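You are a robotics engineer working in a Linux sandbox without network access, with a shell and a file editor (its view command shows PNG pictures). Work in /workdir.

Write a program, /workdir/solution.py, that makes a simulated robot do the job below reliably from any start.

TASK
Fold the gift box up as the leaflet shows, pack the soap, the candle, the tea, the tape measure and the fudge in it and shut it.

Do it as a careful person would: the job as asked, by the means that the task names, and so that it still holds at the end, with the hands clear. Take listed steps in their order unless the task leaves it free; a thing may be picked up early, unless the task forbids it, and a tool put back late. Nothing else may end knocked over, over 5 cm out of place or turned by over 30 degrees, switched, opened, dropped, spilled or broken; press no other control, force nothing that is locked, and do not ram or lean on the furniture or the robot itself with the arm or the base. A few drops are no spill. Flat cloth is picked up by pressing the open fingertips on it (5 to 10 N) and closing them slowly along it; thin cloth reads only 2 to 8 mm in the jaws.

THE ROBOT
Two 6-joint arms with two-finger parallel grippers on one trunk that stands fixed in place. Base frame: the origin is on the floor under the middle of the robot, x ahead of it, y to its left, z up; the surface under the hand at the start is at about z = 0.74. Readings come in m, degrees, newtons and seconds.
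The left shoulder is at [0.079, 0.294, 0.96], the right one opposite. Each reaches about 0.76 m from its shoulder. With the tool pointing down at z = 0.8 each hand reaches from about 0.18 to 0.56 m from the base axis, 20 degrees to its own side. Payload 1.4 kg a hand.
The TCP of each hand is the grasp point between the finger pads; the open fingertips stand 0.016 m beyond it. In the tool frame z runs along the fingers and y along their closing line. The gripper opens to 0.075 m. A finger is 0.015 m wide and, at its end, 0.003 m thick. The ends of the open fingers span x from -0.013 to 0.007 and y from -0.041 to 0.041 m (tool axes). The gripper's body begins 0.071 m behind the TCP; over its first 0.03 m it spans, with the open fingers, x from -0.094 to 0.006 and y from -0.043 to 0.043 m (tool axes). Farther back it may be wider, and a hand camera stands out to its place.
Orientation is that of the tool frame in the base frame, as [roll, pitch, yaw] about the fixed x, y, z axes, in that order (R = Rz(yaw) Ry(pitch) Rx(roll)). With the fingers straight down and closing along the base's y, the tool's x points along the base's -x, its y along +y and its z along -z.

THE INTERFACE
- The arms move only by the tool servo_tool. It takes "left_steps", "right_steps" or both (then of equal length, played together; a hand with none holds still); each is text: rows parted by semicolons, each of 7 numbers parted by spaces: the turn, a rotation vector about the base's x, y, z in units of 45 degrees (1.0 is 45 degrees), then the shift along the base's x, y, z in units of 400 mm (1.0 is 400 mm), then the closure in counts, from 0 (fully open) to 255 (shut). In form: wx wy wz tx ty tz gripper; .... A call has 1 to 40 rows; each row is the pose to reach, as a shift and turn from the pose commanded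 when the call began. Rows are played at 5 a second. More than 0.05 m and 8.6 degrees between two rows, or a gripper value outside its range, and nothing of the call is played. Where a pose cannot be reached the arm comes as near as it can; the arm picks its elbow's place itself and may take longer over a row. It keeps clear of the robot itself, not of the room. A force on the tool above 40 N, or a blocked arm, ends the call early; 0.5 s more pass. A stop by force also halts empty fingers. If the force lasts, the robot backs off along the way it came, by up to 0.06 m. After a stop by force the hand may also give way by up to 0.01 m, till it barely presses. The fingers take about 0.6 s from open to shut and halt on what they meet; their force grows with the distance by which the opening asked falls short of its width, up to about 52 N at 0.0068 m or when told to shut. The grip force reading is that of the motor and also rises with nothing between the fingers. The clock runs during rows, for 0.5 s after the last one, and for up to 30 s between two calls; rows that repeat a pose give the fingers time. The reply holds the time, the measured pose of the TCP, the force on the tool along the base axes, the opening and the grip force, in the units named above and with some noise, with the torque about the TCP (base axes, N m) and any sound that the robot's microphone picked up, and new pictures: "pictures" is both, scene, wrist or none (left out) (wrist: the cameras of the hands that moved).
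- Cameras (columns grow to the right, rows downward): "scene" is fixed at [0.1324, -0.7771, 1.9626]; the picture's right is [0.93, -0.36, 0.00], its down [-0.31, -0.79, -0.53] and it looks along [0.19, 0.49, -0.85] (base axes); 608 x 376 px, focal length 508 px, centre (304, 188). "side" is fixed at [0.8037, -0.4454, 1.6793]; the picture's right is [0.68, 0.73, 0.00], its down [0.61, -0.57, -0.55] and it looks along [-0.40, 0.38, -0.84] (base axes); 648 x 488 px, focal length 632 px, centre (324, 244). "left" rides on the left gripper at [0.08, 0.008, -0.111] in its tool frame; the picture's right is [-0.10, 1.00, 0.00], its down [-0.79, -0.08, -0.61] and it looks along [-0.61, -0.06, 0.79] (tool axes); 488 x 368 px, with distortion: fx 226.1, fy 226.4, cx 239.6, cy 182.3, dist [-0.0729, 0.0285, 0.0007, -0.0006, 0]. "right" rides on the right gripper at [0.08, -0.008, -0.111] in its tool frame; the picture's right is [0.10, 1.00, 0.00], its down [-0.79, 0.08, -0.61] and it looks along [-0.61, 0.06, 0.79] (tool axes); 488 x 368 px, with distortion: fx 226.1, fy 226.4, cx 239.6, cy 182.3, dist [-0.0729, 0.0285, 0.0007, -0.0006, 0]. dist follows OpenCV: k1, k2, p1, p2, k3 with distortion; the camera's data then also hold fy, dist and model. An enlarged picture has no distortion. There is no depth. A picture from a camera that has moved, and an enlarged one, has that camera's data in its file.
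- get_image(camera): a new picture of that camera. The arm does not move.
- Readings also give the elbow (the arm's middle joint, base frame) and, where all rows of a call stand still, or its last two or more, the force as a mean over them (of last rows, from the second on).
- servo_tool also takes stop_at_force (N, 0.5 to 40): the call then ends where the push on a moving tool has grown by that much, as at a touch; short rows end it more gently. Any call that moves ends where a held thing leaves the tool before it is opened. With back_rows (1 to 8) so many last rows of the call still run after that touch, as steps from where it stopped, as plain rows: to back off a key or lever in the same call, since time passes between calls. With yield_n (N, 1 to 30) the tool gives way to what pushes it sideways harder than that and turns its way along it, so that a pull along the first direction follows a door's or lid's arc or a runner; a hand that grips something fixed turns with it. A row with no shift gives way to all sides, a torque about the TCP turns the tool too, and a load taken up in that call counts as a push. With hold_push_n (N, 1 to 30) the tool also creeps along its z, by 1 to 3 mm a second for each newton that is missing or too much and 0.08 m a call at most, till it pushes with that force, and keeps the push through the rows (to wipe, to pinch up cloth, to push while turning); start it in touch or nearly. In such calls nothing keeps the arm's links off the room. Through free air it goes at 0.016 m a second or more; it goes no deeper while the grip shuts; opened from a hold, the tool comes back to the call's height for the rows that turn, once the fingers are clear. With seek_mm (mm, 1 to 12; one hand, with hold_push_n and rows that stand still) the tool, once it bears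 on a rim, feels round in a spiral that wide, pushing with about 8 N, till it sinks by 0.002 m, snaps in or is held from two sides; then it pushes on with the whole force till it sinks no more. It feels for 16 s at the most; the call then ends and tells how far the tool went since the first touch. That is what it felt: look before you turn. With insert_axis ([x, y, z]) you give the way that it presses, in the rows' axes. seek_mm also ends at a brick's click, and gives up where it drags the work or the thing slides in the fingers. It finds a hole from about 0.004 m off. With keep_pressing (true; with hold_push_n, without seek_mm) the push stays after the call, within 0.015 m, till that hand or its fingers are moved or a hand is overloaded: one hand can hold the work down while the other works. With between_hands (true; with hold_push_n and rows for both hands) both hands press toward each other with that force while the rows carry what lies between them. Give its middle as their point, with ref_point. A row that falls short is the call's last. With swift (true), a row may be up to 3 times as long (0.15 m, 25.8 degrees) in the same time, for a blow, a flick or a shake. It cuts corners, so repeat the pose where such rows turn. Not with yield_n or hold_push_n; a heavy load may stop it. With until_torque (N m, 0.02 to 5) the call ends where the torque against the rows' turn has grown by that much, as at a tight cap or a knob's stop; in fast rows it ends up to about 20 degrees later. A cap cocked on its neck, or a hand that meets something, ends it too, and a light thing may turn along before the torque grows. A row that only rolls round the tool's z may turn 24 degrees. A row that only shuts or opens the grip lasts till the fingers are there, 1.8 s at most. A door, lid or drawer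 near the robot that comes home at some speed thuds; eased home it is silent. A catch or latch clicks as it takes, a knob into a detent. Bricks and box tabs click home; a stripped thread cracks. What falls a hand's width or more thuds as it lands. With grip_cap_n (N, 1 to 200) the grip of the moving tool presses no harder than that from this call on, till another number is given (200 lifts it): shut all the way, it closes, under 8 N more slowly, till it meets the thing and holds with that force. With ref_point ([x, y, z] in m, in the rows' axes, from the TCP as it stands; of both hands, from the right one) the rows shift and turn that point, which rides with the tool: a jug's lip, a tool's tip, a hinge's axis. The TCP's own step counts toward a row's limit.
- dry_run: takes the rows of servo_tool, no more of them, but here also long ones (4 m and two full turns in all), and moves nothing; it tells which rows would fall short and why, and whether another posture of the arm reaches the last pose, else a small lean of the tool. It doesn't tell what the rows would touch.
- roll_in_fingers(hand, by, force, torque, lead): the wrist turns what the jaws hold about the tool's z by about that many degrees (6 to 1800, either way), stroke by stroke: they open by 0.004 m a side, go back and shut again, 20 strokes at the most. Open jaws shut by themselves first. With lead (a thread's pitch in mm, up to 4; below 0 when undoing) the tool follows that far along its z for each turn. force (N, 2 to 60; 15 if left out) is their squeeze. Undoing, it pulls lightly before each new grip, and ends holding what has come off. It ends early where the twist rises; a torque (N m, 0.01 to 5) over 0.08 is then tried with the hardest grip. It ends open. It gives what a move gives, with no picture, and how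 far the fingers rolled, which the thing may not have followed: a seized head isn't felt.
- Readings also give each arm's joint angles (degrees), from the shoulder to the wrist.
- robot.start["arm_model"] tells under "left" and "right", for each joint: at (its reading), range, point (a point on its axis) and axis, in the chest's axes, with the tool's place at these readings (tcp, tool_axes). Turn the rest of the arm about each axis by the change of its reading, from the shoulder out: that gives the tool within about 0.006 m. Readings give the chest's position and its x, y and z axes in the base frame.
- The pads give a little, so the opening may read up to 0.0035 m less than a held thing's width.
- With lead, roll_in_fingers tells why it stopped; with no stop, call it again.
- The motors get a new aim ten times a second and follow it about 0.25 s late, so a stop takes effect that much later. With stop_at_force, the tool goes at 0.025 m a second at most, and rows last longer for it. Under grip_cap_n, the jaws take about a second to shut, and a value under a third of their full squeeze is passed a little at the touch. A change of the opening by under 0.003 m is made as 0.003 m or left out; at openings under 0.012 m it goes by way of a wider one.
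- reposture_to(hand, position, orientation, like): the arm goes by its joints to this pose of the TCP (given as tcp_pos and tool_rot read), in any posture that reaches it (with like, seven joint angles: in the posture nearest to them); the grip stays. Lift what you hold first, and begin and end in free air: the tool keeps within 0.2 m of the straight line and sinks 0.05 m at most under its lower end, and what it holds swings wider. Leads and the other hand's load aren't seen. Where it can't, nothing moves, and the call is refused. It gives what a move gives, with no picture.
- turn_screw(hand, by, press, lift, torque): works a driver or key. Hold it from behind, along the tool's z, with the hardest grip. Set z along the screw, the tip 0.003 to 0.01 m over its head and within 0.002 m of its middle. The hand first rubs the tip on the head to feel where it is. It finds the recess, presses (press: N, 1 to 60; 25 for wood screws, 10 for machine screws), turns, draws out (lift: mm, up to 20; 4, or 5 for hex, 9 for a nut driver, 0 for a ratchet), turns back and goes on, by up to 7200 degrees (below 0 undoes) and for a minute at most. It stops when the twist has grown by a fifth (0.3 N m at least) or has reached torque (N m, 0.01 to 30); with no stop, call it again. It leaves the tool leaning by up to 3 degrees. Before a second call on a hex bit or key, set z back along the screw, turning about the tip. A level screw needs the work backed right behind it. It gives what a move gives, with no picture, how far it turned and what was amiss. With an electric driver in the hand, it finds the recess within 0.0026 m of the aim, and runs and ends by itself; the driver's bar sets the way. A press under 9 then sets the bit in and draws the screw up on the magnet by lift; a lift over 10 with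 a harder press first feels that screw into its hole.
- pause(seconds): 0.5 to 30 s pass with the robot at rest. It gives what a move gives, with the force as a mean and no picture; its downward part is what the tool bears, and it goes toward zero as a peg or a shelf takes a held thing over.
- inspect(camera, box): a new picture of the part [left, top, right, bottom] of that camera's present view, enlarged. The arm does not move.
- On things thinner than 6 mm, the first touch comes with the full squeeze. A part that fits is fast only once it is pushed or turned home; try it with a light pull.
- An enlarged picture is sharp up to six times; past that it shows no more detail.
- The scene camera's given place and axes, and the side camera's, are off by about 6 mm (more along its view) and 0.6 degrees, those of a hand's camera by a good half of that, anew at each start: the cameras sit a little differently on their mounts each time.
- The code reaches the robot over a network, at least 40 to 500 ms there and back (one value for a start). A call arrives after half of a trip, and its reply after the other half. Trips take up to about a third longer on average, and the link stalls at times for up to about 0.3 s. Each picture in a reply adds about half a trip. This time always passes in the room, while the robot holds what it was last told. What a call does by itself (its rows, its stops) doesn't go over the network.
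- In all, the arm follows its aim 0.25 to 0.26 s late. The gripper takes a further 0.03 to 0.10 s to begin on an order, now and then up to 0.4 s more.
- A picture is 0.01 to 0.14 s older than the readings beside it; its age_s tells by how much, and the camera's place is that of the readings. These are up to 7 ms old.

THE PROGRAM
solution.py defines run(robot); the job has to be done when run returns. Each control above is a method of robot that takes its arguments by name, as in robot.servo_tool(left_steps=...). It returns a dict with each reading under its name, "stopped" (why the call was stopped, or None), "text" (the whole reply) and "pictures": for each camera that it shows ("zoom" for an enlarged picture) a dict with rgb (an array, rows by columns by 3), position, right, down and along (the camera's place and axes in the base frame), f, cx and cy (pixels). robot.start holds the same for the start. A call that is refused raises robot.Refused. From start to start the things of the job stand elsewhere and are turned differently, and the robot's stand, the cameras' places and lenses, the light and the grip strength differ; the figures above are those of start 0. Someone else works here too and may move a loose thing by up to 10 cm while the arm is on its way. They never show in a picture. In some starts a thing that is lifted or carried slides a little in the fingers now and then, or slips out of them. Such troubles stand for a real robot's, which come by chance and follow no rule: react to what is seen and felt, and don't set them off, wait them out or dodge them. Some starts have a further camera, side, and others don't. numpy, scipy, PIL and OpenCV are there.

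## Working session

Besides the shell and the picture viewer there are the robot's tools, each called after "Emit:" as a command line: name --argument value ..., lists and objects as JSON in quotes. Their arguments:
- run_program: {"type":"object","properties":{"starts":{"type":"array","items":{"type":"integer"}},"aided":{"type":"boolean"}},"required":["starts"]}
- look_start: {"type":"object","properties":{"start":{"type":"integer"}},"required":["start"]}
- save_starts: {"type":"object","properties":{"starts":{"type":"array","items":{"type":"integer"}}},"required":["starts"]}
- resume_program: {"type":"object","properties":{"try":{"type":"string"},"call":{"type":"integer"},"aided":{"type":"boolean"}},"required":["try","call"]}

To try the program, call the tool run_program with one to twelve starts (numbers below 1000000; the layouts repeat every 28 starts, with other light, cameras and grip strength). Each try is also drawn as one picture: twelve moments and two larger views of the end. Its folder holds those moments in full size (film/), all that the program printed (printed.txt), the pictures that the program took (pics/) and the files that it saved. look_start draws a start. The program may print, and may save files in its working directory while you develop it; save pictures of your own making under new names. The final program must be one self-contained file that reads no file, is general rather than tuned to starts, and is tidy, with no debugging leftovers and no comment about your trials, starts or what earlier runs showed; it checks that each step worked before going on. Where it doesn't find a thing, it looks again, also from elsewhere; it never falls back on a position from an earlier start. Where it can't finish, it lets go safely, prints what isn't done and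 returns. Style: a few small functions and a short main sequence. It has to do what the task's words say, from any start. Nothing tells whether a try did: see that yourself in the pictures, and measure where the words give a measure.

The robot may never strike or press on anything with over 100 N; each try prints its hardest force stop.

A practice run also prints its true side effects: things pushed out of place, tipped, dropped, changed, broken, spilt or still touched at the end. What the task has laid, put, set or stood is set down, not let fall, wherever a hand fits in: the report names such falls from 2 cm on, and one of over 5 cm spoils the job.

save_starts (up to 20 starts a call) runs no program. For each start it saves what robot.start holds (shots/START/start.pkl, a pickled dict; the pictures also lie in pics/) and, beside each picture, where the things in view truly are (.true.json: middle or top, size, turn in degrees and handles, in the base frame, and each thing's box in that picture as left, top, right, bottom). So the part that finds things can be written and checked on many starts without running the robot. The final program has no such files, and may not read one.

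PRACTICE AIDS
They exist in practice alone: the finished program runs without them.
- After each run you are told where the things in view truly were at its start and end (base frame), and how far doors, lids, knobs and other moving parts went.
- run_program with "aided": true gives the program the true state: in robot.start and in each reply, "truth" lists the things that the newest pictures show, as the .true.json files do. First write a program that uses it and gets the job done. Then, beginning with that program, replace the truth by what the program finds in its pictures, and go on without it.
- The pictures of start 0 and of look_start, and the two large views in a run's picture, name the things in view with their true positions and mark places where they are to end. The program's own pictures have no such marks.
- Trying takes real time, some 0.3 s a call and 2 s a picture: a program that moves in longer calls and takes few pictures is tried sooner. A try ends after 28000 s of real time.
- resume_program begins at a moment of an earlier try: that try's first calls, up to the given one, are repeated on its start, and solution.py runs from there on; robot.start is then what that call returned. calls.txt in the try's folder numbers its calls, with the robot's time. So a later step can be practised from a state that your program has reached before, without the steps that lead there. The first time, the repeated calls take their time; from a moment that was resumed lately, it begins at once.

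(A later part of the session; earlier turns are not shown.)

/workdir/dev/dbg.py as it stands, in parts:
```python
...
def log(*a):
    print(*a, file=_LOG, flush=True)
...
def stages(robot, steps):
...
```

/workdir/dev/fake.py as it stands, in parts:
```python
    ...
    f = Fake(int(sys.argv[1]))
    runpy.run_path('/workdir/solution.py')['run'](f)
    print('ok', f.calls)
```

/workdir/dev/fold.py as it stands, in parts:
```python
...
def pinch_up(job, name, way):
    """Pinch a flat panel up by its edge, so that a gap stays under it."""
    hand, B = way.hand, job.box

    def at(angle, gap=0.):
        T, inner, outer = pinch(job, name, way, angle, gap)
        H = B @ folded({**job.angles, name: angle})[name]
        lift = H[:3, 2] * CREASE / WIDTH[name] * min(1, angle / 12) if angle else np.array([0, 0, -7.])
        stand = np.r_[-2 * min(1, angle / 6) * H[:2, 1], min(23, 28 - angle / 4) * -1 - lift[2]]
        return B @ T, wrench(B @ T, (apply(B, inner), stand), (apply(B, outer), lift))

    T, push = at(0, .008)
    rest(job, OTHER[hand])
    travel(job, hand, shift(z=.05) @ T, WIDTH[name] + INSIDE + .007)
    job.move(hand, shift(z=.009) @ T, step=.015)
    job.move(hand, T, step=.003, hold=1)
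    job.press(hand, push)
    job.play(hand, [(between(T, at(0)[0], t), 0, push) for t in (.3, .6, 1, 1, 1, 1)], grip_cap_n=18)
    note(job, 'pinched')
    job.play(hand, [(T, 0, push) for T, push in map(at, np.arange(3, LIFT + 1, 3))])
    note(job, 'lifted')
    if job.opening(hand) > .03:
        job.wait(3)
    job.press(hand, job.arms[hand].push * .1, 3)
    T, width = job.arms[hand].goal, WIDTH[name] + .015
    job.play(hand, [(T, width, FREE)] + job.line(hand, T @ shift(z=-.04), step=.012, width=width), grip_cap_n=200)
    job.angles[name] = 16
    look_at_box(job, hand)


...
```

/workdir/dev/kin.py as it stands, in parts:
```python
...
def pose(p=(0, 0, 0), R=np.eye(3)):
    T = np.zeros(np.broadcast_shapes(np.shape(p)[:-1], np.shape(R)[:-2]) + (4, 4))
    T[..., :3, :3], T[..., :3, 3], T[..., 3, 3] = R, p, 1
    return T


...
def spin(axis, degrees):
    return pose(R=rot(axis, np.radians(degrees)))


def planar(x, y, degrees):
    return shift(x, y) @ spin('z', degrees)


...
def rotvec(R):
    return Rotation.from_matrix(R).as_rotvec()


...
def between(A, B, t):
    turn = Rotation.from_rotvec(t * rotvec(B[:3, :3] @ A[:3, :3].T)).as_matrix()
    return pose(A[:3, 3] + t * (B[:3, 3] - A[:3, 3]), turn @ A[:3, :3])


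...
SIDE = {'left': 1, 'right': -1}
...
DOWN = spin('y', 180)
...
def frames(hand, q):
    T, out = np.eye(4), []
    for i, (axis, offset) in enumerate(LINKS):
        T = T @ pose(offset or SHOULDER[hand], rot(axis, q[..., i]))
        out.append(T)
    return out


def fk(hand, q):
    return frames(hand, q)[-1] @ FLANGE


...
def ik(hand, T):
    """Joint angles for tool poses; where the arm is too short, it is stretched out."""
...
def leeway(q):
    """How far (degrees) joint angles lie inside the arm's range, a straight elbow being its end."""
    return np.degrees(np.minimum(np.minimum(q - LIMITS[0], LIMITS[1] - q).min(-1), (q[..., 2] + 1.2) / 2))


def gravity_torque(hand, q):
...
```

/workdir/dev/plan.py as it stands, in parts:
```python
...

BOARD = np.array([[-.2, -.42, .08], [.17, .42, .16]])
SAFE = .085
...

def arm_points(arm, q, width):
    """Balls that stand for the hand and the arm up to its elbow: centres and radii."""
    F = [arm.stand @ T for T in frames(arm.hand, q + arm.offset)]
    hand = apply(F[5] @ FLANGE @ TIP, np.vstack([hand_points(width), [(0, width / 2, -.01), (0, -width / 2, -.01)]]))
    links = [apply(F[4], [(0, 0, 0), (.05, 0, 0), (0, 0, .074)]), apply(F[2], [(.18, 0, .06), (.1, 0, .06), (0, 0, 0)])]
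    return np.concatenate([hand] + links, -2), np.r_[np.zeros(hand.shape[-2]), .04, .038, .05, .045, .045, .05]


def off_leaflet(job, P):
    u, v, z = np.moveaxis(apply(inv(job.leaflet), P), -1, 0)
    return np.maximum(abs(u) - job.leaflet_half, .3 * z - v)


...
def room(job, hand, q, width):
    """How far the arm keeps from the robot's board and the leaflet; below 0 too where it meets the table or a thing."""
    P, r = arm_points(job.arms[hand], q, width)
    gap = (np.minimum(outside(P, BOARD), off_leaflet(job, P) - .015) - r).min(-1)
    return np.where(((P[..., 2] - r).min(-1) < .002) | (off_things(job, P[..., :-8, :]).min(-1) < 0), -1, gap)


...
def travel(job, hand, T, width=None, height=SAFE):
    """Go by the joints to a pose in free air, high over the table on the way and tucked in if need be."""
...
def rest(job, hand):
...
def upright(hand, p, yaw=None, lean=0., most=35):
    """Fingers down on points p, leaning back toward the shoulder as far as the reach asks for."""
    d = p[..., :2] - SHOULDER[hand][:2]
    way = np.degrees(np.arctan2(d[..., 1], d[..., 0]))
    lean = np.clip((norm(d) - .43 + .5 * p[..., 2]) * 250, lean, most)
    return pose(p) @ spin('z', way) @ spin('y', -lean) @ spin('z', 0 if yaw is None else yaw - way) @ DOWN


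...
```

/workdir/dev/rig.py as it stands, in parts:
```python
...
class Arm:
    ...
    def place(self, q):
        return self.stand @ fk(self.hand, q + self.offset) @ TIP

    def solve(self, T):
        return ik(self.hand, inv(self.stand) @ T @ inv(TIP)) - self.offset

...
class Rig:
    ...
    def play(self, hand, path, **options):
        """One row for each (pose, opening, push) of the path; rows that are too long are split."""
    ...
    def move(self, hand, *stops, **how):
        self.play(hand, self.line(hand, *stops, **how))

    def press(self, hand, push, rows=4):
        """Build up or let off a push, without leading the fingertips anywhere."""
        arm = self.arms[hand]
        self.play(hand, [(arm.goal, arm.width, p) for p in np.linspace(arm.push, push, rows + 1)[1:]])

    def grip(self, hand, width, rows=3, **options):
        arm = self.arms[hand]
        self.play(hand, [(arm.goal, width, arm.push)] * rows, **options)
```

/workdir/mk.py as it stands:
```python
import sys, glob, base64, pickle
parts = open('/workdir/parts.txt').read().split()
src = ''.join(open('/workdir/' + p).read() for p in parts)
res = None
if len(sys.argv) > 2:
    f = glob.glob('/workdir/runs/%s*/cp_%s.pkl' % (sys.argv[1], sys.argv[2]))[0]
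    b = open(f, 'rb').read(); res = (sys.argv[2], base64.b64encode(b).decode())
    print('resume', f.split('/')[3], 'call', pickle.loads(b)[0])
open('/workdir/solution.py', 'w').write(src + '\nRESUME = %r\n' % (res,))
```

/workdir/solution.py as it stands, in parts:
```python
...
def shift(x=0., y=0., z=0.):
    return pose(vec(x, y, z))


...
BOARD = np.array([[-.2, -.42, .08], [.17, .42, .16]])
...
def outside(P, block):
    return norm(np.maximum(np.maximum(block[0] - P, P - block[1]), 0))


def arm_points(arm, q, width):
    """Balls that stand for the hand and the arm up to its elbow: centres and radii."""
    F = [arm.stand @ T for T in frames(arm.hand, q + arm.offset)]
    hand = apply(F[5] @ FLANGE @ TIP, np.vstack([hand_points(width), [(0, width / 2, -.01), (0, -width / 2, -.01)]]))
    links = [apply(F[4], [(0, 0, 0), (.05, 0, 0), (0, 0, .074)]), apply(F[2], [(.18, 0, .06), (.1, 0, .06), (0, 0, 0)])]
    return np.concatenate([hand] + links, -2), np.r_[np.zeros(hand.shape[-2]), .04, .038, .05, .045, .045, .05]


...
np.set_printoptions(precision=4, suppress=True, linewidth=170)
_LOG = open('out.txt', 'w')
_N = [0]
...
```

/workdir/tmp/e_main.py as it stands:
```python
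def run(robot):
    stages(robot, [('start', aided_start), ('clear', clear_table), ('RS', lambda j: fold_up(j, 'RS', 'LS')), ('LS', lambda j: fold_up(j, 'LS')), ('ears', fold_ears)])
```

Emit:
resume_program --try "runs/028_start8" --call 49 --aided true

```text
start 8: the program ran to its end; ended at 178 s after 25 calls; force stops 0; side effects: gift box flap is still touched; picture: runs/031_start8/film.png
truly, at the start (base frame, m): gift box middle [0.424, 0.001, 0.741], turned -173.0 degrees; soap middle [0.319, 0.248, 0.75], turned 177.0 degrees; gift box inside top [0.424, -0.001, 0.743], turned -173.0 degrees; candle middle [0.412, 0.268, 0.75], turned 73.0 degrees; tea middle [0.542, 0.242, 0.75], turned -84.0 degrees; tape measure middle [0.35, -0.38, 0.749], turned 42.0 degrees; fudge middle [0.391, -0.501, 0.75], turned 57.0 degrees; gift box right lid wing middle [0.353, -0.241, 0.741], turned to 0.0 degrees (shut 90.0, open 0.0); gift box right back ear middle [0.329, -0.128, 0.741], turned to 0.0 degrees (shut 90.0, open 0.0); gift box lid middle [0.453, -0.224, 0.741], turned to 0.0 degrees (shut 90.0, open 0.0); gift box back wall middle [0.439, -0.114, 0.741], turned to -0.0 degrees (shut 90.0, open 0.0); gift box right side middle [0.313, -0.013, 0.741], turned to 0.0 degrees (shut 90.0, open 0.0); gift box lid flap middle [0.467, -0.33, 0.741], turned to 0.0 degrees (shut 90.0, open 0.0); gift box left lid wing middle [0.554, -0.214, 0.741], turned to 0.0 degrees (shut 90.0, open 0.0); gift box left back ear middle [0.549, -0.099, 0.741], turned to 0.0 degrees (shut 90.0, open 0.0); gift box left side middle [0.534, 0.016, 0.741], turned to 0.0 degrees (shut 90.0, open 0.0)
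truly, at the end (base frame, m): gift box middle [0.428, -0.018, 0.742], turned 160.0 degrees; soap middle [0.402, 0.567, 0.75], turned -150.0 degrees; gift box inside top [0.428, -0.02, 0.743], turned 160.0 degrees; candle middle [0.313, 0.562, 0.75], turned 29.0 degrees; tea middle [0.493, 0.563, 0.75], turned 31.0 degrees; tape measure middle [0.47, -0.558, 0.749], turned -31.0 degrees; fudge middle [0.391, -0.501, 0.75], turned 57.0 degrees; gift box lid flap middle [0.317, -0.33, 0.752], turned to 29.9 degrees (shut 90.0, open 0.0); gift box lid middle [0.352, -0.232, 0.741], turned to 0.0 degrees (shut 90.0, open 0.0); gift box left lid wing middle [0.446, -0.269, 0.742], turned to 0.6 degrees (shut 90.0, open 0.0); gift box right lid wing middle [0.255, -0.201, 0.742], turned to 0.2 degrees (shut 90.0, open 0.0); gift box back wall middle [0.389, -0.127, 0.741], turned to -0.0 degrees (shut 90.0, open 0.0); gift box left back ear middle [0.494, -0.164, 0.742], turned to 0.0 degrees (shut 90.0, open 0.0); gift box right back ear middle [0.285, -0.089, 0.742], turned to 0.0 degrees (shut 90.0, open 0.0); gift box left side middle [0.533, -0.056, 0.742], turned to 0.5 degrees (shut 90.0, open 0.0); gift box right side middle [0.324, 0.02, 0.742], turned to 0.0 degrees (shut 90.0, open 0.0)
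truly, parts that move: gift box right lid wing turns from 90 (shut) to 0 (open) degrees: 0 at the start, 0 to 0.2 on the way, 0.2 at the end; gift box right back ear turns from 90 (shut) to 0 (open) degrees: 0 at the start, 0 to 0 on the way, 0 at the end; gift box lid turns from 90 (shut) to 0 (open) degrees: 0 at the start, 0 to 0.3 on the way, 0 at the end; gift box back wall turns from 90 (shut) to 0 (open) degrees: -0 at the start, -0.2 to -0 on the way, -0 at the end; gift box right side turns from 90 (shut) to 0 (open) degrees: 0 at the start, 0 to 0 on the way, 0 at the end; gift box lid flap turns from 90 (shut) to 0 (open) degrees: 0 at the start, -0.3 to 30.4 on the way, 29.9 at the end; gift box left lid wing turns from 90 (shut) to 0 (open) degrees: 0 at the start, 0 to 0.6 on the way, 0.6 at the end; gift box left back ear turns from 90 (shut) to 0 (open) degrees: 0 at the start, 0 to 0 on the way, 0 at the end
```

```bash
cd /workdir && cat $(ls -d runs/*|tail -1)/out.txt; ls -d runs/*|tail -1
```

```text
[49 116s] spot [ 0.439 -0.119] 120 score 11.1 (here -99.0)  | box 0,0,-0 | l -132,-543,68 d 2,-1,2 F 1,0,-2 w 74.9 f 0
[55 134s] pinched  | box 0,0,-0 | r -1,334,-3 d -1,6,-4 F -3,1,18 w 33.6 f 5
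[56 137s] lifted  | box 0,0,-0 | r -2,314,-2 d -2,-14,-18 F 1,5,13 w 0.0 f 0
[59 141s] look  | box -0,-2,-0 | r 1,304,48 d 1,-1,0 F -0,-0,0 w 55.0 f 0
[64 152s] pinched  | box 0,3,-0 | r -1,332,-4 d -1,3,-5 F -3,3,18 w 52.2 f 14
[65 156s] lifted LF=15 | box 0,0,-0 | r -2,321,8 d -2,-7,-7 F 1,7,16 w 34.2 f 0
[69 163s] look LF=15 | box 1,-0,-0 | r -1,305,48 d -1,0,0 F -0,1,-1 w 54.7 f 0
[73 174s] hold LF LF=30 | box -1,-13,-0 | r -29,330,15 d 1,-1,2 F 0,0,1 w 1.9 f 55
  NOTE 74 right hand out of reach, approached as far as the arm can: row 14 (row 14: the arm would meet the robot's body; short by 0.014 m and 2.0 degrees)
TROUBLE a move fell short
[74 178s]  LF=30 | box -2,21,-27 | r 128,342,17 d -24,-4,4 F -0,1,0 w 1.9 f 54
runs/031_start8
```

```bash
cd /workdir && tail -3 runs/031_start8/calls.txt | cut -c1-1500; ls runs/031_start8/film; grep -l dry_run tmp/*.py old/* 2>/dev/null
```

```text
72 172.5 s servo_tool
73 174.3 s servo_tool
74 177.8 s servo_tool
00_115s.png
01_116s.png
02_124s.png
03_130s.png
04_137s.png
05_141s.png
06_141s.png
07_149s.png
08_159s.png
09_163s.png
10_172s.png
11_178s.png
```

View /workdir/runs/031_start8/film.png

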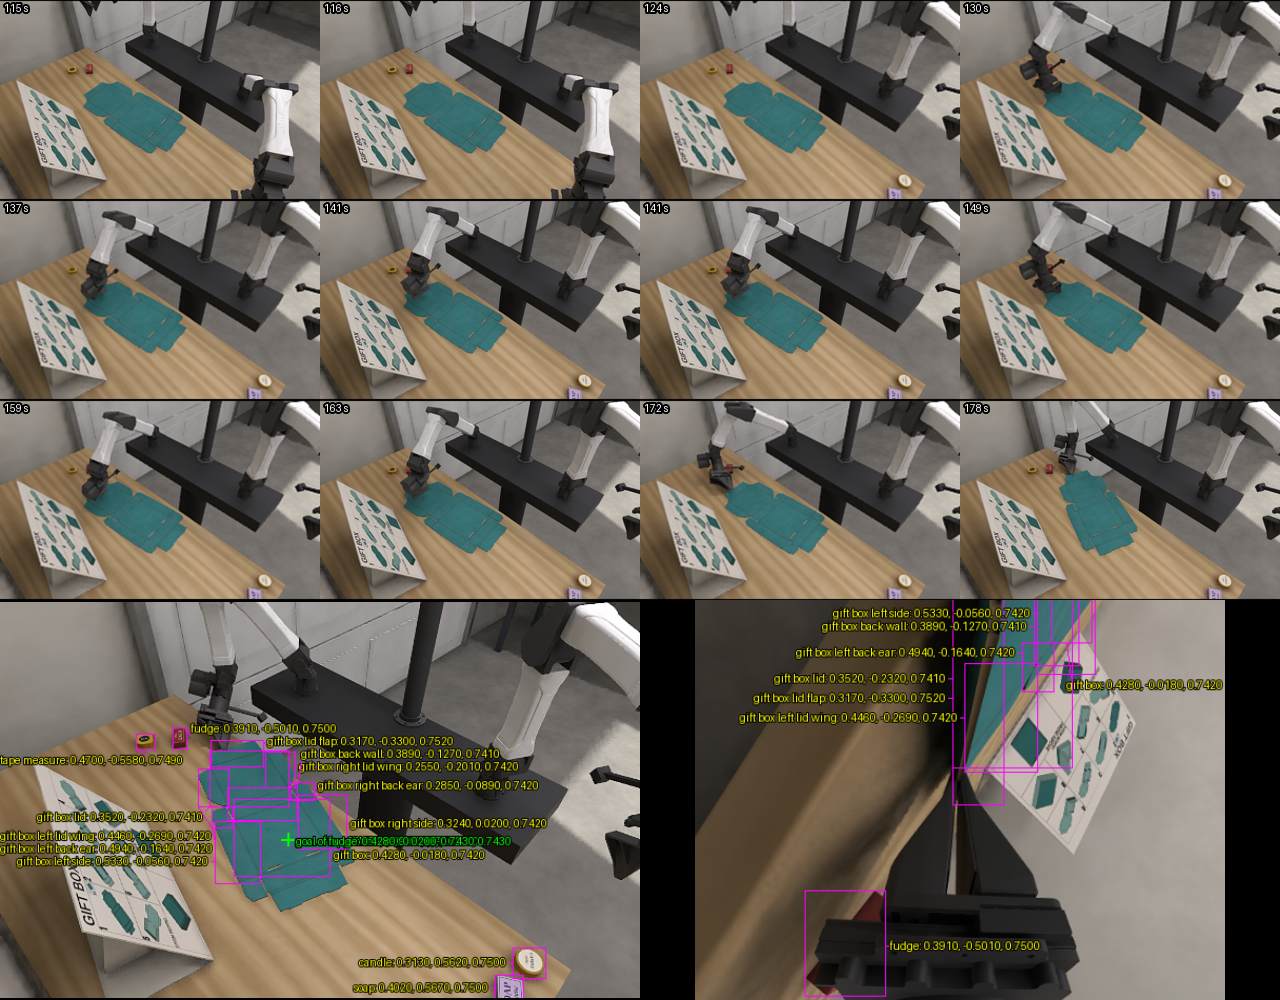

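```bash
cd /workdir && cat > tmp/e.py <<'EOF'
def rows_text(arm, Ts):
    return '; '.join(' '.join('%.5f' % v for v in np.r_[rotvec(T[:3, :3] @ arm.sent[:3, :3].T) / (np.pi / 4), (T - arm.sent)[:3, 3] / .4]) + ' 200' for T in Ts)
def exp(job):
    rest(job, 'left')
    arm = job.arms['right']; rng = np.random.default_rng(0)
    travel(job, 'right', upright('right', np.array([.42, -.3, .12])))
    out = []
    t0 = time.time()
    for n in range(160):
        while True:
            p = rng.uniform((.18, -.6, 0), (.45, .1, .1))
            T = pose(p) @ spin('z', rng.uniform(-180, 180)) @ spin('y', rng.uniform(0, 65)) @ spin('z', rng.uniform(-180, 180)) @ DOWN
            q = arm.solve(T)
            if leeway(q) > 3 and -.005 < room(job, 'right', q, .02) < .05: break
        Q = np.linspace(arm.aim, q, 16)[1:]
        r = job.robot.robot.dry_run(right_steps=rows_text(arm, fk('right', Q)))
        out.append((Q, r['text']))
        if n < 6: log(np.degrees(q).round(), room(job, 'right', q, .02).round(3), r['text'][:900], list(r.keys()))
    pickle.dump(out, open('dry.pkl', 'wb')); log(time.time() - t0)
def run(robot):
    stages(robot, [('start', aided_start), ('clear', clear_table), ('exp', exp)])
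EOF
python3 mk.py 028 clear
```

```text
resume 028_start8 call 49
```

Emit:
resume_program --try "runs/028_start8" --call 49 --aided true

```text
start 8: the program ran to its end; ended at 146 s after 162 calls; force stops 0; side effects: none; picture: runs/032_start8/film.png
truly, at the start (base frame, m): gift box middle [0.424, 0.001, 0.741], turned -173.0 degrees; soap middle [0.319, 0.248, 0.75], turned 177.0 degrees; gift box inside top [0.424, -0.001, 0.743], turned -173.0 degrees; candle middle [0.412, 0.268, 0.75], turned 73.0 degrees; tea middle [0.542, 0.242, 0.75], turned -84.0 degrees; tape measure middle [0.35, -0.38, 0.749], turned 42.0 degrees; fudge middle [0.391, -0.501, 0.75], turned 57.0 degrees; gift box right lid wing middle [0.353, -0.241, 0.741], turned to 0.0 degrees (shut 90.0, open 0.0); gift box right back ear middle [0.329, -0.128, 0.741], turned to 0.0 degrees (shut 90.0, open 0.0); gift box lid middle [0.453, -0.224, 0.741], turned to 0.0 degrees (shut 90.0, open 0.0); gift box back wall middle [0.439, -0.114, 0.741], turned to -0.0 degrees (shut 90.0, open 0.0); gift box right side middle [0.313, -0.013, 0.741], turned to 0.0 degrees (shut 90.0, open 0.0); gift box lid flap middle [0.467, -0.33, 0.741], turned to 0.0 degrees (shut 90.0, open 0.0); gift box left lid wing middle [0.554, -0.214, 0.741], turned to 0.0 degrees (shut 90.0, open 0.0); gift box left back ear middle [0.549, -0.099, 0.741], turned to 0.0 degrees (shut 90.0, open 0.0); gift box left side middle [0.534, 0.016, 0.741], turned to 0.0 degrees (shut 90.0, open 0.0)
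truly, at the end (base frame, m): gift box middle [0.424, 0.001, 0.741], turned -173.0 degrees; soap middle [0.402, 0.567, 0.75], turned -150.0 degrees; gift box inside top [0.424, -0.001, 0.743], turned -173.0 degrees; candle middle [0.313, 0.562, 0.75], turned 29.0 degrees; tea middle [0.493, 0.563, 0.75], turned 31.0 degrees; tape measure middle [0.47, -0.558, 0.749], turned -31.0 degrees; fudge middle [0.391, -0.501, 0.75], turned 57.0 degrees; gift box lid flap middle [0.467, -0.33, 0.741], turned to 0.0 degrees (shut 90.0, open 0.0); gift box lid middle [0.453, -0.224, 0.741], turned to 0.0 degrees (shut 90.0, open 0.0); gift box right lid wing middle [0.353, -0.241, 0.741], turned to 0.0 degrees (shut 90.0, open 0.0); gift box left lid wing middle [0.554, -0.214, 0.741], turned to 0.0 degrees (shut 90.0, open 0.0); gift box back wall middle [0.439, -0.114, 0.741], turned to -0.0 degrees (shut 90.0, open 0.0); gift box right back ear middle [0.329, -0.128, 0.741], turned to 0.0 degrees (shut 90.0, open 0.0); gift box left back ear middle [0.549, -0.099, 0.741], turned to 0.0 degrees (shut 90.0, open 0.0); gift box right side middle [0.313, -0.013, 0.741], turned to 0.0 degrees (shut 90.0, open 0.0); gift box left side middle [0.534, 0.016, 0.741], turned to 0.0 degrees (shut 90.0, open 0.0)
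truly, parts that move: gift box right lid wing turns from 90 (shut) to 0 (open) degrees: 0 at the start, 0 to 0 on the way, 0 at the end; gift box right back ear turns from 90 (shut) to 0 (open) degrees: 0 at the start, 0 to 0 on the way, 0 at the end; gift box lid turns from 90 (shut) to 0 (open) degrees: 0 at the start, 0 to 0 on the way, 0 at the end; gift box back wall turns from 90 (shut) to 0 (open) degrees: -0 at the start, -0 to -0 on the way, -0 at the end; gift box right side turns from 90 (shut) to 0 (open) degrees: 0 at the start, 0 to 0 on the way, 0 at the end; gift box lid flap turns from 90 (shut) to 0 (open) degrees: 0 at the start, 0 to 0 on the way, 0 at the end; gift box left lid wing turns from 90 (shut) to 0 (open) degrees: 0 at the start, 0 to 0 on the way, 0 at the end; gift box left back ear turns from 90 (shut) to 0 (open) degrees: 0 at the start, 0 to 0 on the way, 0 at the end
```

```bash
cd /workdir && cat $(ls -d runs/*|tail -1)/out.txt; ls -d runs/*|tail -1
```

```text
[ 59.  23.  39. -77. -52. -76.] 0.017 every row is in reach ['stopped', 'text', 'every row is in reach', 'truth', 'pictures']
[  57.   -2.   78. -133.   24.   36.] 0.0 right hand would fall short: row 14, 15 (row 14: the arm would meet the robot's body; short by 0.022 m and 6.0 degrees; no clear posture reaches the last pose from here) ['stopped', 'text', 'right hand would fall short', 'truth', 'pictures']
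[-41.  13.  44. -72. -10. -13.] 0.011 every row is in reach ['stopped', 'text', 'every row is in reach', 'truth', 'pictures']
[  71.   21.   47. -107.  -21.  -54.] 0.0 right hand would fall short: row 12, 13, 14, 15 (row 12: the arm would meet the robot's body; short by 0.026 m and 3.0 degrees; no clear posture reaches the last pose from here; it does with the tool turned by [-23.0, 19.0, -5.0] degrees about the base axes) ['stopped', 'text', 'right hand would fall short', 'truth', 'pictures']
[ 86.  -2.  64. -81. -45. -65.] 0.0 right hand would fall short: row 12, 13, 14, 15 (row 12: the arm would meet the robot's body; short by 0.014 m and 3.0 degrees; no clear posture reaches the last pose from here) ['stopped', 'text', 'right hand would fall short', 'truth', 'pictures']
[  7.  11.  64. -76.  -7.  36.] 0.0 every row is in reach ['stopped', 'text', 'every row is in reach', 'truth', 'pictures']
46.72020483016968
CHECKPOINT exp 51
runs/032_start8
```

```bash
cd /workdir && cat > tmp/dry.py <<'EOF'
import sys, pickle, re, numpy as np
src = open('/workdir/solution.py').read().replace("open('out.txt', 'w')", "open('/dev/null', 'w')")
exec(src)
out = pickle.load(open('/workdir/runs/032_start8/dry.pkl', 'rb'))
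class A: pass
arm = A(); arm.hand = 'right'; arm.stand = shift(z=-.74); arm.offset = np.zeros(6)
ok, bad, why = [], [], {}
for Q, t in out:
    m = re.search(r'\(row (\d+): ([^;]*)', t)
    if m:
        k = int(m[1]) - 1; why[m[2]] = why.get(m[2], 0) + 1
        if 'body' in m[2]: bad.append(Q[k]); ok += list(Q[max(0, k - 3):k])
    else: ok += list(Q[-3:])
ok, bad = np.array(ok), np.array(bad)
print(why, len(ok), len(bad))
def gaps(Q, B):
    P, r = arm_points(arm, Q, .016)
    return outside(P, B) - r
for B in (BOARD, np.array([[-.2, -.42, .06], [.17, .42, .16]]), np.array([[-.2, -.45, .05], [.18, .45, .16]]), np.array([[-.2, -.45, .1], [.18, .45, .16]])):
    g = gaps(bad, B); o = gaps(ok, B)
    print('bad', np.sort(g.min(1) * 1000).round()[::-1][:25]); print(' which', g.argmin(1)[np.argsort(-g.min(1))][:25]); print('ok', np.percentile(o.min(1) * 1000, [0, 2, 5, 10, 20, 30, 50]).round())
g = gaps(bad, BOARD); P, r = arm_points(arm, bad, .016)
for i in np.argsort(-g.min(1))[:14]:
    print(np.degrees(bad[i]).round(), g[i].min().round(3), g[i].argmin(), P[i, g[i].argmin()].round(3), 'cam', P[i, 24:32].mean(0).round(3))
EOF
python3 tmp/dry.py
```

```text
{"the arm would meet the robot's body": 56} 480 56
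bad [52. 31. 29. 26. 24. 23. 22. 18. 16. 10. 10.  8.  8.  4.  4.  1.  1.  0.  0.  0.  0.  0.  0.  0.  0.]
 which [ 5  0  9 12  0 15 32  9 21 15 15 11 30 27 11 13  1 28  6 13 10 11  3  6 14]
ok [-19.   0.   0.   0.   1.   9.  22.]
bad [52. 28. 26. 24. 23. 22. 18. 18. 16. 10. 10.  8.  8.  4.  4.  1.  1.  0.  0.  0.  0.  0.  0.  0.  0.]
 which [ 5 33 12  0 15 32  1  9 21 15 15 11 30 27 11 13  1 28  6 13 10 11  3  6 14]
ok [-19.   0.   0.   0.   1.   9.  22.]
bad [44. 16. 12.  4.  2.  0.  0.  0.  0.  0.  0.  0.  0.  0.  0.  0.  0.  0.  0.  0.  0.  0.  0.  0.  0.]
 which [ 5 33 32 21  1 15  3 24  3  2 11 10 10  4  4  6 24 14  6  5 13 24  6  2 15]
ok [-29.   0.   0.   0.   0.   0.  13.]
bad [44. 21. 19. 16. 10.  4.  2.  0.  0.  0.  0.  0.  0.  0.  0.  0.  0.  0.  0.  0.  0.  0.  0.  0.  0.]
 which [ 5 21  9 32 11 21  1 15  3  2 11  6 10  3  4 24 24 14  6  5 10 13  6  2 15]
ok [-29.   0.   0.   0.   0.   2.  14.]
[-15. -24.  53. -42.  12.  13.] 0.052 5 [ 0.212 -0.354  0.19 ] cam [ 0.117 -0.334  0.245]
[-59.  49.  32. -34.  29. -62.] 0.031 0 [ 0.18  -0.443  0.062] cam [ 0.287 -0.437  0.167]
[  -6.   26.   42.  -31.  -14. -105.] 0.029 9 [ 0.199 -0.374  0.16 ] cam [ 0.292 -0.214  0.114]
[-60.  12.  56. -67.   3. -89.] 0.026 12 [ 0.194 -0.428  0.137] cam [ 0.283 -0.425  0.161]
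[-48. -12.  63. -67.  -0. -95.] 0.024 0 [ 0.177 -0.442  0.153] cam [ 0.296 -0.371  0.211]
[-46.   9.  45. -46.   3.  70.] 0.023 15 [ 0.158 -0.443  0.157] cam [ 0.108 -0.52   0.199]
[ 30.  33.  24. -24.  43.  68.] 0.022 32 [ 0.192 -0.123  0.09 ] cam [ 0.264 -0.248  0.134]
[-52.  22.  43. -38.  30. -71.] 0.018 9 [ 0.161 -0.438  0.113] cam [ 0.295 -0.39   0.24 ]
[-56.   7.  54. -54.   1. -85.] 0.016 21 [ 0.182 -0.43   0.163] cam [ 0.278 -0.395  0.181]
[ 59.  32.  23. -56.   8.  25.] 0.01 15 [ 0.18  -0.039  0.108] cam [ 0.221 -0.124  0.146]
[ 60.  53.  -5. -10.   4.  24.] 0.01 15 [ 0.18  -0.041  0.144] cam [ 0.236 -0.091  0.213]
[ 57.  36.  21. -51.   7.  54.] 0.008 11 [0.178 0.022 0.103] cam [ 0.289 -0.128  0.139]
[ 61.  26.  34. -84.  11.  16.] 0.008 30 [ 0.178 -0.122  0.119] cam [ 0.206 -0.096  0.11 ]
[ 37.  20.  49. -54. -14.  24.] 0.004 27 [ 0.174 -0.26   0.161] cam [ 0.186 -0.283  0.19 ]
```

```bash
cd /workdir && cat >> tmp/dry.py <<'EOF'
print()
Pb, r = arm_points(arm, bad, .016); Po, _ = arm_points(arm, ok, .016)
def G(P, x):
    B = np.array([[-.2, -x[1], x[2]], [x[0], x[1], x[3]]])
    base = np.array([[-.2, -.3 - x[5], .1], [x[4], -.3 + x[5], .27]])
    d = np.maximum(B[0] - P, P - B[1]); a = np.where(d.max(-1) < 0, d.max(-1), outside(P, B))
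    return (np.minimum(a, outside(P, base)) - r).min(-1)
from scipy.optimize import differential_evolution as de
f = lambda x: 6 * np.sum(np.clip(G(Pb, x) / .005 + .5, 0, 2)) + np.sum(np.clip(.5 - G(Po, x) / .005, 0, 2))
s = de(f, [(.14, .22), (.38, .5), (.03, .14), (.14, .22), (.05, .2), (.02, .1)], seed=1, maxiter=40, popsize=12, polish=False)
print(s.x.round(3), s.fun, np.sort(G(Pb, s.x) * 1000).round()[::-1][:25], np.percentile(G(Po, s.x) * 1000, [0, 2, 5, 10, 20, 30, 50]).round())
EOF
python3 tmp/dry.py | tail -3
```

```text
[ 37.  20.  49. -54. -14.  24.] 0.004 27 [ 0.174 -0.26   0.161] cam [ 0.186 -0.283  0.19 ]

[0.186 0.495 0.126 0.141 0.128 0.098] 221.75855637738226 [26. 18. 18.  6.  4.  4.  3.  1.  1.  0.  0.  0. -0. -1. -1. -1. -1. -2. -2. -2. -2. -2. -2. -2. -3.] [-30.  -7.  -6.  -3.   0.   4.  16.]
```

```bash
cd /workdir && python3 - <<'EOF'
s = open('dev/plan.py').read()
s = s.replace("BOARD = np.array([[-.2, -.42, .08], [.17, .42, .16]])", "BOARD = np.array([[-.2, -.46, .83], [.187, .46, .9]])")
s = s.replace('''def arm_points(arm, q, width):
    """Balls that stand for the hand and the arm up to its elbow: centres and radii."""
    F = [arm.stand @ T for T in frames(arm.hand, q + arm.offset)]
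''', '''def arm_points(arm, q, width, as_read=False):
    """Balls that stand for the hand and the arm up to its elbow: centres and radii."""
    F = frames(arm.hand, q) if as_read else [arm.stand @ T for T in frames(arm.hand, q + arm.offset)]
''')
s = s.replace('''    gap = (np.minimum(outside(P, BOARD), off_leaflet(job, P) - .015) - r).min(-1)
''', '''    gap = (off_leaflet(job, P) - .015 - r).min(-1)
    near = (P[..., 0] - r).min(-1) < BOARD[1, 0] + .05
    gap[near] = np.minimum(gap[near], (outside(arm_points(job.arms[hand], q[near], width, True)[0], BOARD) - r).min(-1))
    gap[gap <= 0] = -1
''')
open('dev/plan.py', 'w').write(s)
s = open('dev/fold.py').read()
s = s.replace("""    job.play(hand, [(between(T, at(0)[0], t), 0, push) for t in (.3, .6, 1, 1, 1, 1)], grip_cap_n=18)
""", """    job.press(hand, at(0, .008, 3)[1], 2)
    job.grip(hand, 0, 6, grip_cap_n=18)
""")
s = s.replace("def at(angle, gap=0.):", "def at(angle, gap=0., share=8):").replace("np.array([0, 0, -7.])", "np.array([0, 0, -share])")
open('dev/fold.py', 'w').write(s)
EOF
cp tmp/e_main.py tmp/e.py; python3 mk.py 028 clear
```

```text
resume 028_start8 call 49
```

Emit:
resume_program --try "runs/028_start8" --call 49 --aided true

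```text
start 8: the program ran to its end; ended at 176 s after 20 calls; force stops 0; side effects: none; picture: runs/033_start8/film.png
truly, at the start (base frame, m): gift box middle [0.424, 0.001, 0.741], turned -173.0 degrees; soap middle [0.319, 0.248, 0.75], turned 177.0 degrees; gift box inside top [0.424, -0.001, 0.743], turned -173.0 degrees; candle middle [0.412, 0.268, 0.75], turned 73.0 degrees; tea middle [0.542, 0.242, 0.75], turned -84.0 degrees; tape measure middle [0.35, -0.38, 0.749], turned 42.0 degrees; fudge middle [0.391, -0.501, 0.75], turned 57.0 degrees; gift box right lid wing middle [0.353, -0.241, 0.741], turned to 0.0 degrees (shut 90.0, open 0.0); gift box right back ear middle [0.329, -0.128, 0.741], turned to 0.0 degrees (shut 90.0, open 0.0); gift box lid middle [0.453, -0.224, 0.741], turned to 0.0 degrees (shut 90.0, open 0.0); gift box back wall middle [0.439, -0.114, 0.741], turned to -0.0 degrees (shut 90.0, open 0.0); gift box right side middle [0.313, -0.013, 0.741], turned to 0.0 degrees (shut 90.0, open 0.0); gift box lid flap middle [0.467, -0.33, 0.741], turned to 0.0 degrees (shut 90.0, open 0.0); gift box left lid wing middle [0.554, -0.214, 0.741], turned to 0.0 degrees (shut 90.0, open 0.0); gift box left back ear middle [0.549, -0.099, 0.741], turned to 0.0 degrees (shut 90.0, open 0.0); gift box left side middle [0.534, 0.016, 0.741], turned to 0.0 degrees (shut 90.0, open 0.0)
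truly, at the end (base frame, m): gift box middle [0.421, 0.018, 0.741], turned -173.0 degrees; soap middle [0.402, 0.567, 0.75], turned -150.0 degrees; gift box inside top [0.421, 0.017, 0.743], turned -173.0 degrees; candle middle [0.313, 0.562, 0.75], turned 29.0 degrees; tea middle [0.493, 0.563, 0.75], turned 31.0 degrees; tape measure middle [0.47, -0.558, 0.749], turned -31.0 degrees; fudge middle [0.391, -0.501, 0.75], turned 57.0 degrees; gift box lid flap middle [0.463, -0.312, 0.748], turned to 18.9 degrees (shut 90.0, open 0.0); gift box lid middle [0.45, -0.207, 0.741], turned to -0.0 degrees (shut 90.0, open 0.0); gift box left lid wing middle [0.55, -0.198, 0.742], turned to 0.2 degrees (shut 90.0, open 0.0); gift box right lid wing middle [0.35, -0.223, 0.742], turned to 0.2 degrees (shut 90.0, open 0.0); gift box back wall middle [0.436, -0.097, 0.741], turned to 0.0 degrees (shut 90.0, open 0.0); gift box left back ear middle [0.546, -0.083, 0.742], turned to -0.0 degrees (shut 90.0, open 0.0); gift box right back ear middle [0.326, -0.111, 0.742], turned to 0.0 degrees (shut 90.0, open 0.0); gift box left side middle [0.531, 0.032, 0.742], turned to 0.0 degrees (shut 90.0, open 0.0); gift box right side middle [0.311, 0.004, 0.742], turned to 0.0 degrees (shut 90.0, open 0.0)
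truly, parts that move: gift box right lid wing turns from 90 (shut) to 0 (open) degrees: 0 at the start, 0 to 0.2 on the way, 0.2 at the end; gift box right back ear turns from 90 (shut) to 0 (open) degrees: 0 at the start, 0 to 0 on the way, 0 at the end; gift box lid turns from 90 (shut) to 0 (open) degrees: 0 at the start, 0 to 0 on the way, -0 at the end; gift box back wall turns from 90 (shut) to 0 (open) degrees: -0 at the start, -0.1 to -0 on the way, 0 at the end; gift box right side turns from 90 (shut) to 0 (open) degrees: 0 at the start, 0 to 0 on the way, 0 at the end; gift box lid flap turns from 90 (shut) to 0 (open) degrees: 0 at the start, -0.3 to 40.2 on the way, 18.9 at the end; gift box left lid wing turns from 90 (shut) to 0 (open) degrees: 0 at the start, 0 to 0.2 on the way, 0.2 at the end; gift box left back ear turns from 90 (shut) to 0 (open) degrees: 0 at the start, 0 to 0 on the way, -0 at the end
```

```bash
cd /workdir && cat $(ls -d runs/*|tail -1)/out.txt; ls -d runs/*|tail -1
```

```text
[49 116s] spot [0.446 0.111] 100 score 14.0 (here -99.0)  | box 0,0,-0 | l -132,-543,68 d 2,-1,2 F 1,0,-2 w 74.9 f 0
[56 141s] pinched  | box 0,0,1 | r 1,336,-4 d 1,4,-5 F -1,-1,26 w 0.0 f 9
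[57 145s] lifted  | box 1,-11,-0 | r -0,317,-2 d -0,-11,-17 F 0,5,13 w 0.0 f 3
[60 149s] look  | box 1,-15,-0 | r -0,303,47 d -0,-1,-0 F 1,1,-1 w 55.7 f 0
[66 166s] pinched  | box 0,3,-0 | r 2,334,-5 d 2,1,-6 F -1,1,25 w 50.2 f 16
[67 170s] lifted LF=40 | box 0,0,-0 | r -0,325,9 d -0,-3,-6 F 1,7,16 w 36.8 f 5
  NOTE 69 stopped in row 3 (right hand): the held thing left the tool; the commanded pose is now the measured one
TROUBLE stopped in row 3 (right hand): the held thing left the tool; the commanded pose is now the measured one
[69 176s]  LF=19 | box -0,-2,-0 | r -1,326,14 d 0,0,0 F 0,-0,1 w 17.3 f 0
runs/033_start8
```

```bash
cd /workdir && cat > tmp/e.py <<'EOF'
def exp(job):
    job.edge, job.half_table, job.leaflet, job.leaflet_half = .255, .6, planar(1.68, -.12, -95), .22
    rng = np.random.default_rng(0); out = []
    for hand, arm in job.arms.items():
        for n in range(7):
            while True:
                p = rng.uniform((.3, .15, .16), (.48, .45, .2)) * (1, SIDE[hand], 1)
                T = pose(p) @ spin('z', rng.uniform(-180, 180)) @ spin('y', rng.uniform(0, 40)) @ spin('z', rng.uniform(-180, 180)) @ DOWN
                if leeway(arm.solve(T)) > 15 and room(job, hand, arm.solve(T)[None], .02)[0] > .03: break
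            def rec(tag):
                out.append((hand, tag, ik(hand, arm.sent), arm.q.copy(), arm.aim.copy(), arm.lead.copy(), gravity_torque(hand, arm.q)))
            travel(job, hand, T, .03); rec('travel')
            job.move(hand, shift(z=-.04) @ T, step=.015); rec('down')
            job.move(hand, shift(z=-.05) @ T, step=.003, hold=1); rec('slow')
            for k in range(2):
                q = arm.solve(arm.goal) + np.radians(3) * rng.choice([-1, 1], 6)
                job.move(hand, arm.place(q), step=.006, hold=1); rec('all')
        rest(job, hand)
    pickle.dump(out, open('fr.pkl', 'wb'))
def run(robot):
    stages(robot, [('exp', exp)])
EOF
python3 mk.py
```

```text
(no output)
```

Emit:
run_program --starts '[8,1,2,3]'

```text
start 8: the program ran to its end; ended at 165 s after 72 calls; force stops 0; side effects: none; picture: runs/034_start8/film.png
truly, at the start (base frame, m): gift box middle [0.424, 0.001, 0.741], turned -173.0 degrees; soap middle [0.319, 0.248, 0.75], turned 177.0 degrees; gift box inside top [0.424, -0.001, 0.743], turned -173.0 degrees; candle middle [0.412, 0.268, 0.75], turned 73.0 degrees; tea middle [0.542, 0.242, 0.75], turned -84.0 degrees; tape measure middle [0.35, -0.38, 0.749], turned 42.0 degrees; fudge middle [0.391, -0.501, 0.75], turned 57.0 degrees; gift box right lid wing middle [0.353, -0.241, 0.741], turned to 0.0 degrees (shut 90.0, open 0.0); gift box right back ear middle [0.329, -0.128, 0.741], turned to 0.0 degrees (shut 90.0, open 0.0); gift box lid middle [0.453, -0.224, 0.741], turned to 0.0 degrees (shut 90.0, open 0.0); gift box back wall middle [0.439, -0.114, 0.741], turned to -0.0 degrees (shut 90.0, open 0.0); gift box right side middle [0.313, -0.013, 0.741], turned to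 0.0 degrees (shut 90.0, open 0.0); gift box lid flap middle [0.467, -0.33, 0.741], turned to 0.0 degrees (shut 90.0, open 0.0); gift box left lid wing middle [0.554, -0.214, 0.741], turned to 0.0 degrees (shut 90.0, open 0.0); gift box left back ear middle [0.549, -0.099, 0.741], turned to 0.0 degrees (shut 90.0, open 0.0); gift box left side middle [0.534, 0.016, 0.741], turned to 0.0 degrees (shut 90.0, open 0.0)
truly, at the end (base frame, m): gift box middle [0.424, 0.001, 0.741], turned -173.0 degrees; soap middle [0.319, 0.248, 0.75], turned 177.0 degrees; gift box inside top [0.424, -0.001, 0.743], turned -173.0 degrees; candle middle [0.412, 0.268, 0.75], turned 73.0 degrees; tea middle [0.542, 0.242, 0.75], turned -84.0 degrees; tape measure middle [0.35, -0.38, 0.749], turned 42.0 degrees; fudge middle [0.391, -0.501, 0.75], turned 57.0 degrees; gift box lid flap middle [0.467, -0.33, 0.741], turned to 0.0 degrees (shut 90.0, open 0.0)
truly, parts that move: gift box right lid wing turns from 90 (shut) to 0 (open) degrees: 0 at the start, 0 to 0 on the way, 0 at the end; gift box right back ear turns from 90 (shut) to 0 (open) degrees: 0 at the start, 0 to 0 on the way, 0 at the end; gift box lid turns from 90 (shut) to 0 (open) degrees: 0 at the start, 0 to 0 on the way, 0 at the end; gift box back wall turns from 90 (shut) to 0 (open) degrees: -0 at the start, -0 to -0 on the way, -0 at the end; gift box right side turns from 90 (shut) to 0 (open) degrees: 0 at the start, 0 to 0 on the way, 0 at the end; gift box lid flap turns from 90 (shut) to 0 (open) degrees: 0 at the start, 0 to 0 on the way, 0 at the end; gift box left lid wing turns from 90 (shut) to 0 (open) degrees: 0 at the start, 0 to 0 on the way, 0 at the end; gift box left back ear turns from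 90 (shut) to 0 (open) degrees: 0 at the start, 0 to 0 on the way, 0 at the end

start 1: the program ran to its end; ended at 163 s after 72 calls; force stops 0; side effects: none; picture: runs/034_start1/film.png
truly, at the start (base frame, m): gift box middle [0.38, 0.093, 0.741], turned 156.0 degrees; soap middle [0.312, 0.461, 0.75], turned 132.0 degrees; gift box inside top [0.379, 0.091, 0.743], turned 156.0 degrees; candle middle [0.427, 0.374, 0.75], turned 95.0 degrees; tea middle [0.545, 0.331, 0.75], turned 177.0 degrees; tape measure middle [0.326, -0.393, 0.749], turned -90.0 degrees; fudge middle [0.54, -0.351, 0.75], turned 144.0 degrees; gift box right side middle [0.279, 0.138, 0.741], turned to 0.0 degrees (shut 90.0, open 0.0); gift box right front ear middle [0.326, 0.245, 0.741], turned to -0.0 degrees (shut 90.0, open 0.0); gift box right back ear middle [0.232, 0.032, 0.741], turned to 0.0 degrees (shut 90.0, open 0.0); gift box front wall middle [0.427, 0.199, 0.741], turned to -0.0 degrees (shut 90.0, open 0.0); gift box wall top middle [0.439, 0.225, 0.741], turned to -0.0 degrees (shut 90.0, open 0.0); gift box inner wall middle [0.45, 0.25, 0.741], turned to 0.0 degrees (shut 90.0, open 0.0); gift box back wall middle [0.333, -0.013, 0.741], turned to -0.0 degrees (shut 90.0, open 0.0); gift box left side middle [0.482, 0.048, 0.741], turned to 0.0 degrees (shut 90.0, open 0.0); gift box left front ear middle [0.529, 0.155, 0.741], turned to -0.0 degrees (shut 90.0, open 0.0)
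truly, at the end (base frame, m): gift box middle [0.38, 0.093, 0.741], turned 156.0 degrees; soap middle [0.312, 0.461, 0.75], turned 132.0 degrees; gift box inside top [0.379, 0.091, 0.743], turned 156.0 degrees; candle middle [0.427, 0.374, 0.75], turned 95.0 degrees; tea middle [0.545, 0.331, 0.75], turned 177.0 degrees; tape measure middle [0.326, -0.393, 0.749], turned -90.0 degrees; fudge middle [0.54, -0.351, 0.75], turned 144.0 degrees
truly, parts that move: gift box right side turns from 90 (shut) to 0 (open) degrees: 0 at the start, 0 to 0 on the way, 0 at the end; gift box right front ear turns from 90 (shut) to 0 (open) degrees: -0 at the start, -0 to -0 on the way, -0 at the end; gift box right back ear turns from 90 (shut) to 0 (open) degrees: 0 at the start, 0 to 0 on the way, 0 at the end; gift box front wall turns from 90 (shut) to 0 (open) degrees: -0 at the start, -0 to -0 on the way, -0 at the end; gift box wall top turns from 90 (shut) to 0 (open) degrees: -0 at the start, -0 to -0 on the way, -0 at the end; gift box inner wall turns from 90 (shut) to 0 (open) degrees: 0 at the start, 0 to 0 on the way, 0 at the end; gift box back wall turns from 90 (shut) to 0 (open) degrees: -0 at the start, -0 to -0 on the way, -0 at the end; gift box left side turns from 90 (shut) to 0 (open) degrees: 0 at the start, 0 to 0 on the way, 0 at the end

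start 2: the program ran to its end; ended at 163 s after 72 calls; force stops 0; side effects: none; picture: runs/034_start2/film.png
truly, at the start (base frame, m): gift box middle [0.548, 0.108, 0.741], turned 154.0 degrees; soap middle [0.561, 0.434, 0.75], turned -79.0 degrees; gift box inside top [0.547, 0.107, 0.743], turned 154.0 degrees; candle middle [0.529, 0.333, 0.75], turned -179.0 degrees; tea middle [0.461, 0.45, 0.75], turned 66.0 degrees; tape measure middle [0.502, -0.271, 0.749], turned -123.0 degrees; fudge middle [0.723, -0.326, 0.75], turned 108.0 degrees; gift box lid flap middle [0.402, -0.192, 0.741], turned to 0.0 degrees (shut 90.0, open 0.0); gift box right front ear middle [0.5, 0.262, 0.741], turned to -0.0 degrees (shut 90.0, open 0.0); gift box lid middle [0.448, -0.096, 0.741], turned to 0.0 degrees (shut 90.0, open 0.0)
truly, at the end (base frame, m): gift box middle [0.548, 0.108, 0.741], turned 154.0 degrees; soap middle [0.561, 0.434, 0.75], turned -79.0 degrees; gift box inside top [0.547, 0.107, 0.743], turned 154.0 degrees; candle middle [0.529, 0.333, 0.75], turned -179.0 degrees; tea middle [0.461, 0.45, 0.75], turned 66.0 degrees; tape measure middle [0.502, -0.271, 0.749], turned -123.0 degrees; fudge middle [0.723, -0.326, 0.75], turned 108.0 degrees
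truly, parts that move: gift box lid flap turns from 90 (shut) to 0 (open) degrees: 0 at the start, 0 to 0 on the way, 0 at the end; gift box right front ear turns from 90 (shut) to 0 (open) degrees: -0 at the start, -0 to -0 on the way, -0 at the end; gift box lid turns from 90 (shut) to 0 (open) degrees: 0 at the start, 0 to 0 on the way, 0 at the end; gift box right side turns from 90 (shut) to 0 (open) degrees: 0 at the start, 0 to 0 on the way, 0 at the end; gift box right back ear turns from 90 (shut) to 0 (open) degrees: 0 at the start, 0 to 0 on the way, 0 at the end; gift box front wall turns from 90 (shut) to 0 (open) degrees: -0 at the start, -0 to -0 on the way, -0 at the end; gift box wall top turns from 90 (shut) to 0 (open) degrees: -0 at the start, -0 to -0 on the way, -0 at the end; gift box inner wall turns from 90 (shut) to 0 (open) degrees: 0 at the start, 0 to 0 on the way, 0 at the end

start 3: the program ran to its end; ended at 186 s after 72 calls; force stops 0; side effects: none; picture: runs/034_start3/film.png
truly, at the start (base frame, m): gift box middle [0.401, 0.141, 0.741], turned -175.0 degrees; soap middle [0.341, 0.383, 0.75], turned 49.0 degrees; gift box inside top [0.402, 0.14, 0.743], turned -175.0 degrees; candle middle [0.473, 0.549, 0.75], turned -160.0 degrees; tea middle [0.447, 0.423, 0.75], turned 102.0 degrees; tape measure middle [0.409, -0.384, 0.749], turned 166.0 degrees; fudge middle [0.347, -0.302, 0.75], turned 177.0 degrees; gift box inner wall middle [0.388, 0.313, 0.741], turned to 0.0 degrees (shut 90.0, open 0.0); gift box wall top middle [0.39, 0.285, 0.741], turned to -0.0 degrees (shut 90.0, open 0.0); gift box front wall middle [0.392, 0.257, 0.741], turned to -0.0 degrees (shut 90.0, open 0.0); gift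 box right front ear middle [0.281, 0.25, 0.741], turned to -0.0 degrees (shut 90.0, open 0.0); gift box left front ear middle [0.503, 0.267, 0.741], turned to -0.0 degrees (shut 90.0, open 0.0); gift box right side middle [0.291, 0.133, 0.741], turned to 0.0 degrees (shut 90.0, open 0.0); gift box left side middle [0.512, 0.15, 0.741], turned to 0.0 degrees (shut 90.0, open 0.0); gift box lid flap middle [0.428, -0.191, 0.741], turned to 0.0 degrees (shut 90.0, open 0.0); gift box back wall middle [0.411, 0.026, 0.741], turned to -0.0 degrees (shut 90.0, open 0.0)
truly, at the end (base frame, m): gift box middle [0.401, 0.141, 0.741], turned -175.0 degrees; soap middle [0.341, 0.383, 0.75], turned 49.0 degrees; gift box inside top [0.402, 0.14, 0.743], turned -175.0 degrees; candle middle [0.473, 0.549, 0.75], turned -160.0 degrees; tea middle [0.447, 0.423, 0.75], turned 102.0 degrees; tape measure middle [0.409, -0.384, 0.749], turned 166.0 degrees; fudge middle [0.347, -0.302, 0.75], turned 177.0 degrees; gift box inner wall middle [0.388, 0.313, 0.741], turned to 0.0 degrees (shut 90.0, open 0.0)
truly, parts that move: gift box inner wall turns from 90 (shut) to 0 (open) degrees: 0 at the start, 0 to 0 on the way, 0 at the end; gift box wall top turns from 90 (shut) to 0 (open) degrees: -0 at the start, -0 to -0 on the way, -0 at the end; gift box front wall turns from 90 (shut) to 0 (open) degrees: -0 at the start, -0 to -0 on the way, -0 at the end; gift box right front ear turns from 90 (shut) to 0 (open) degrees: -0 at the start, -0 to -0 on the way, -0 at the end; gift box left front ear turns from 90 (shut) to 0 (open) degrees: -0 at the start, -0 to -0 on the way, -0 at the end; gift box right side turns from 90 (shut) to 0 (open) degrees: 0 at the start,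 0 to 0 on the way, 0 at the end; gift box left side turns from 90 (shut) to 0 (open) degrees: 0 at the start, 0 to 0 on the way, 0 at the end; gift box lid flap turns from 90 (shut) to 0 (open) degrees: 0 at the start, 0 to 0 on the way, 0 at the end
```

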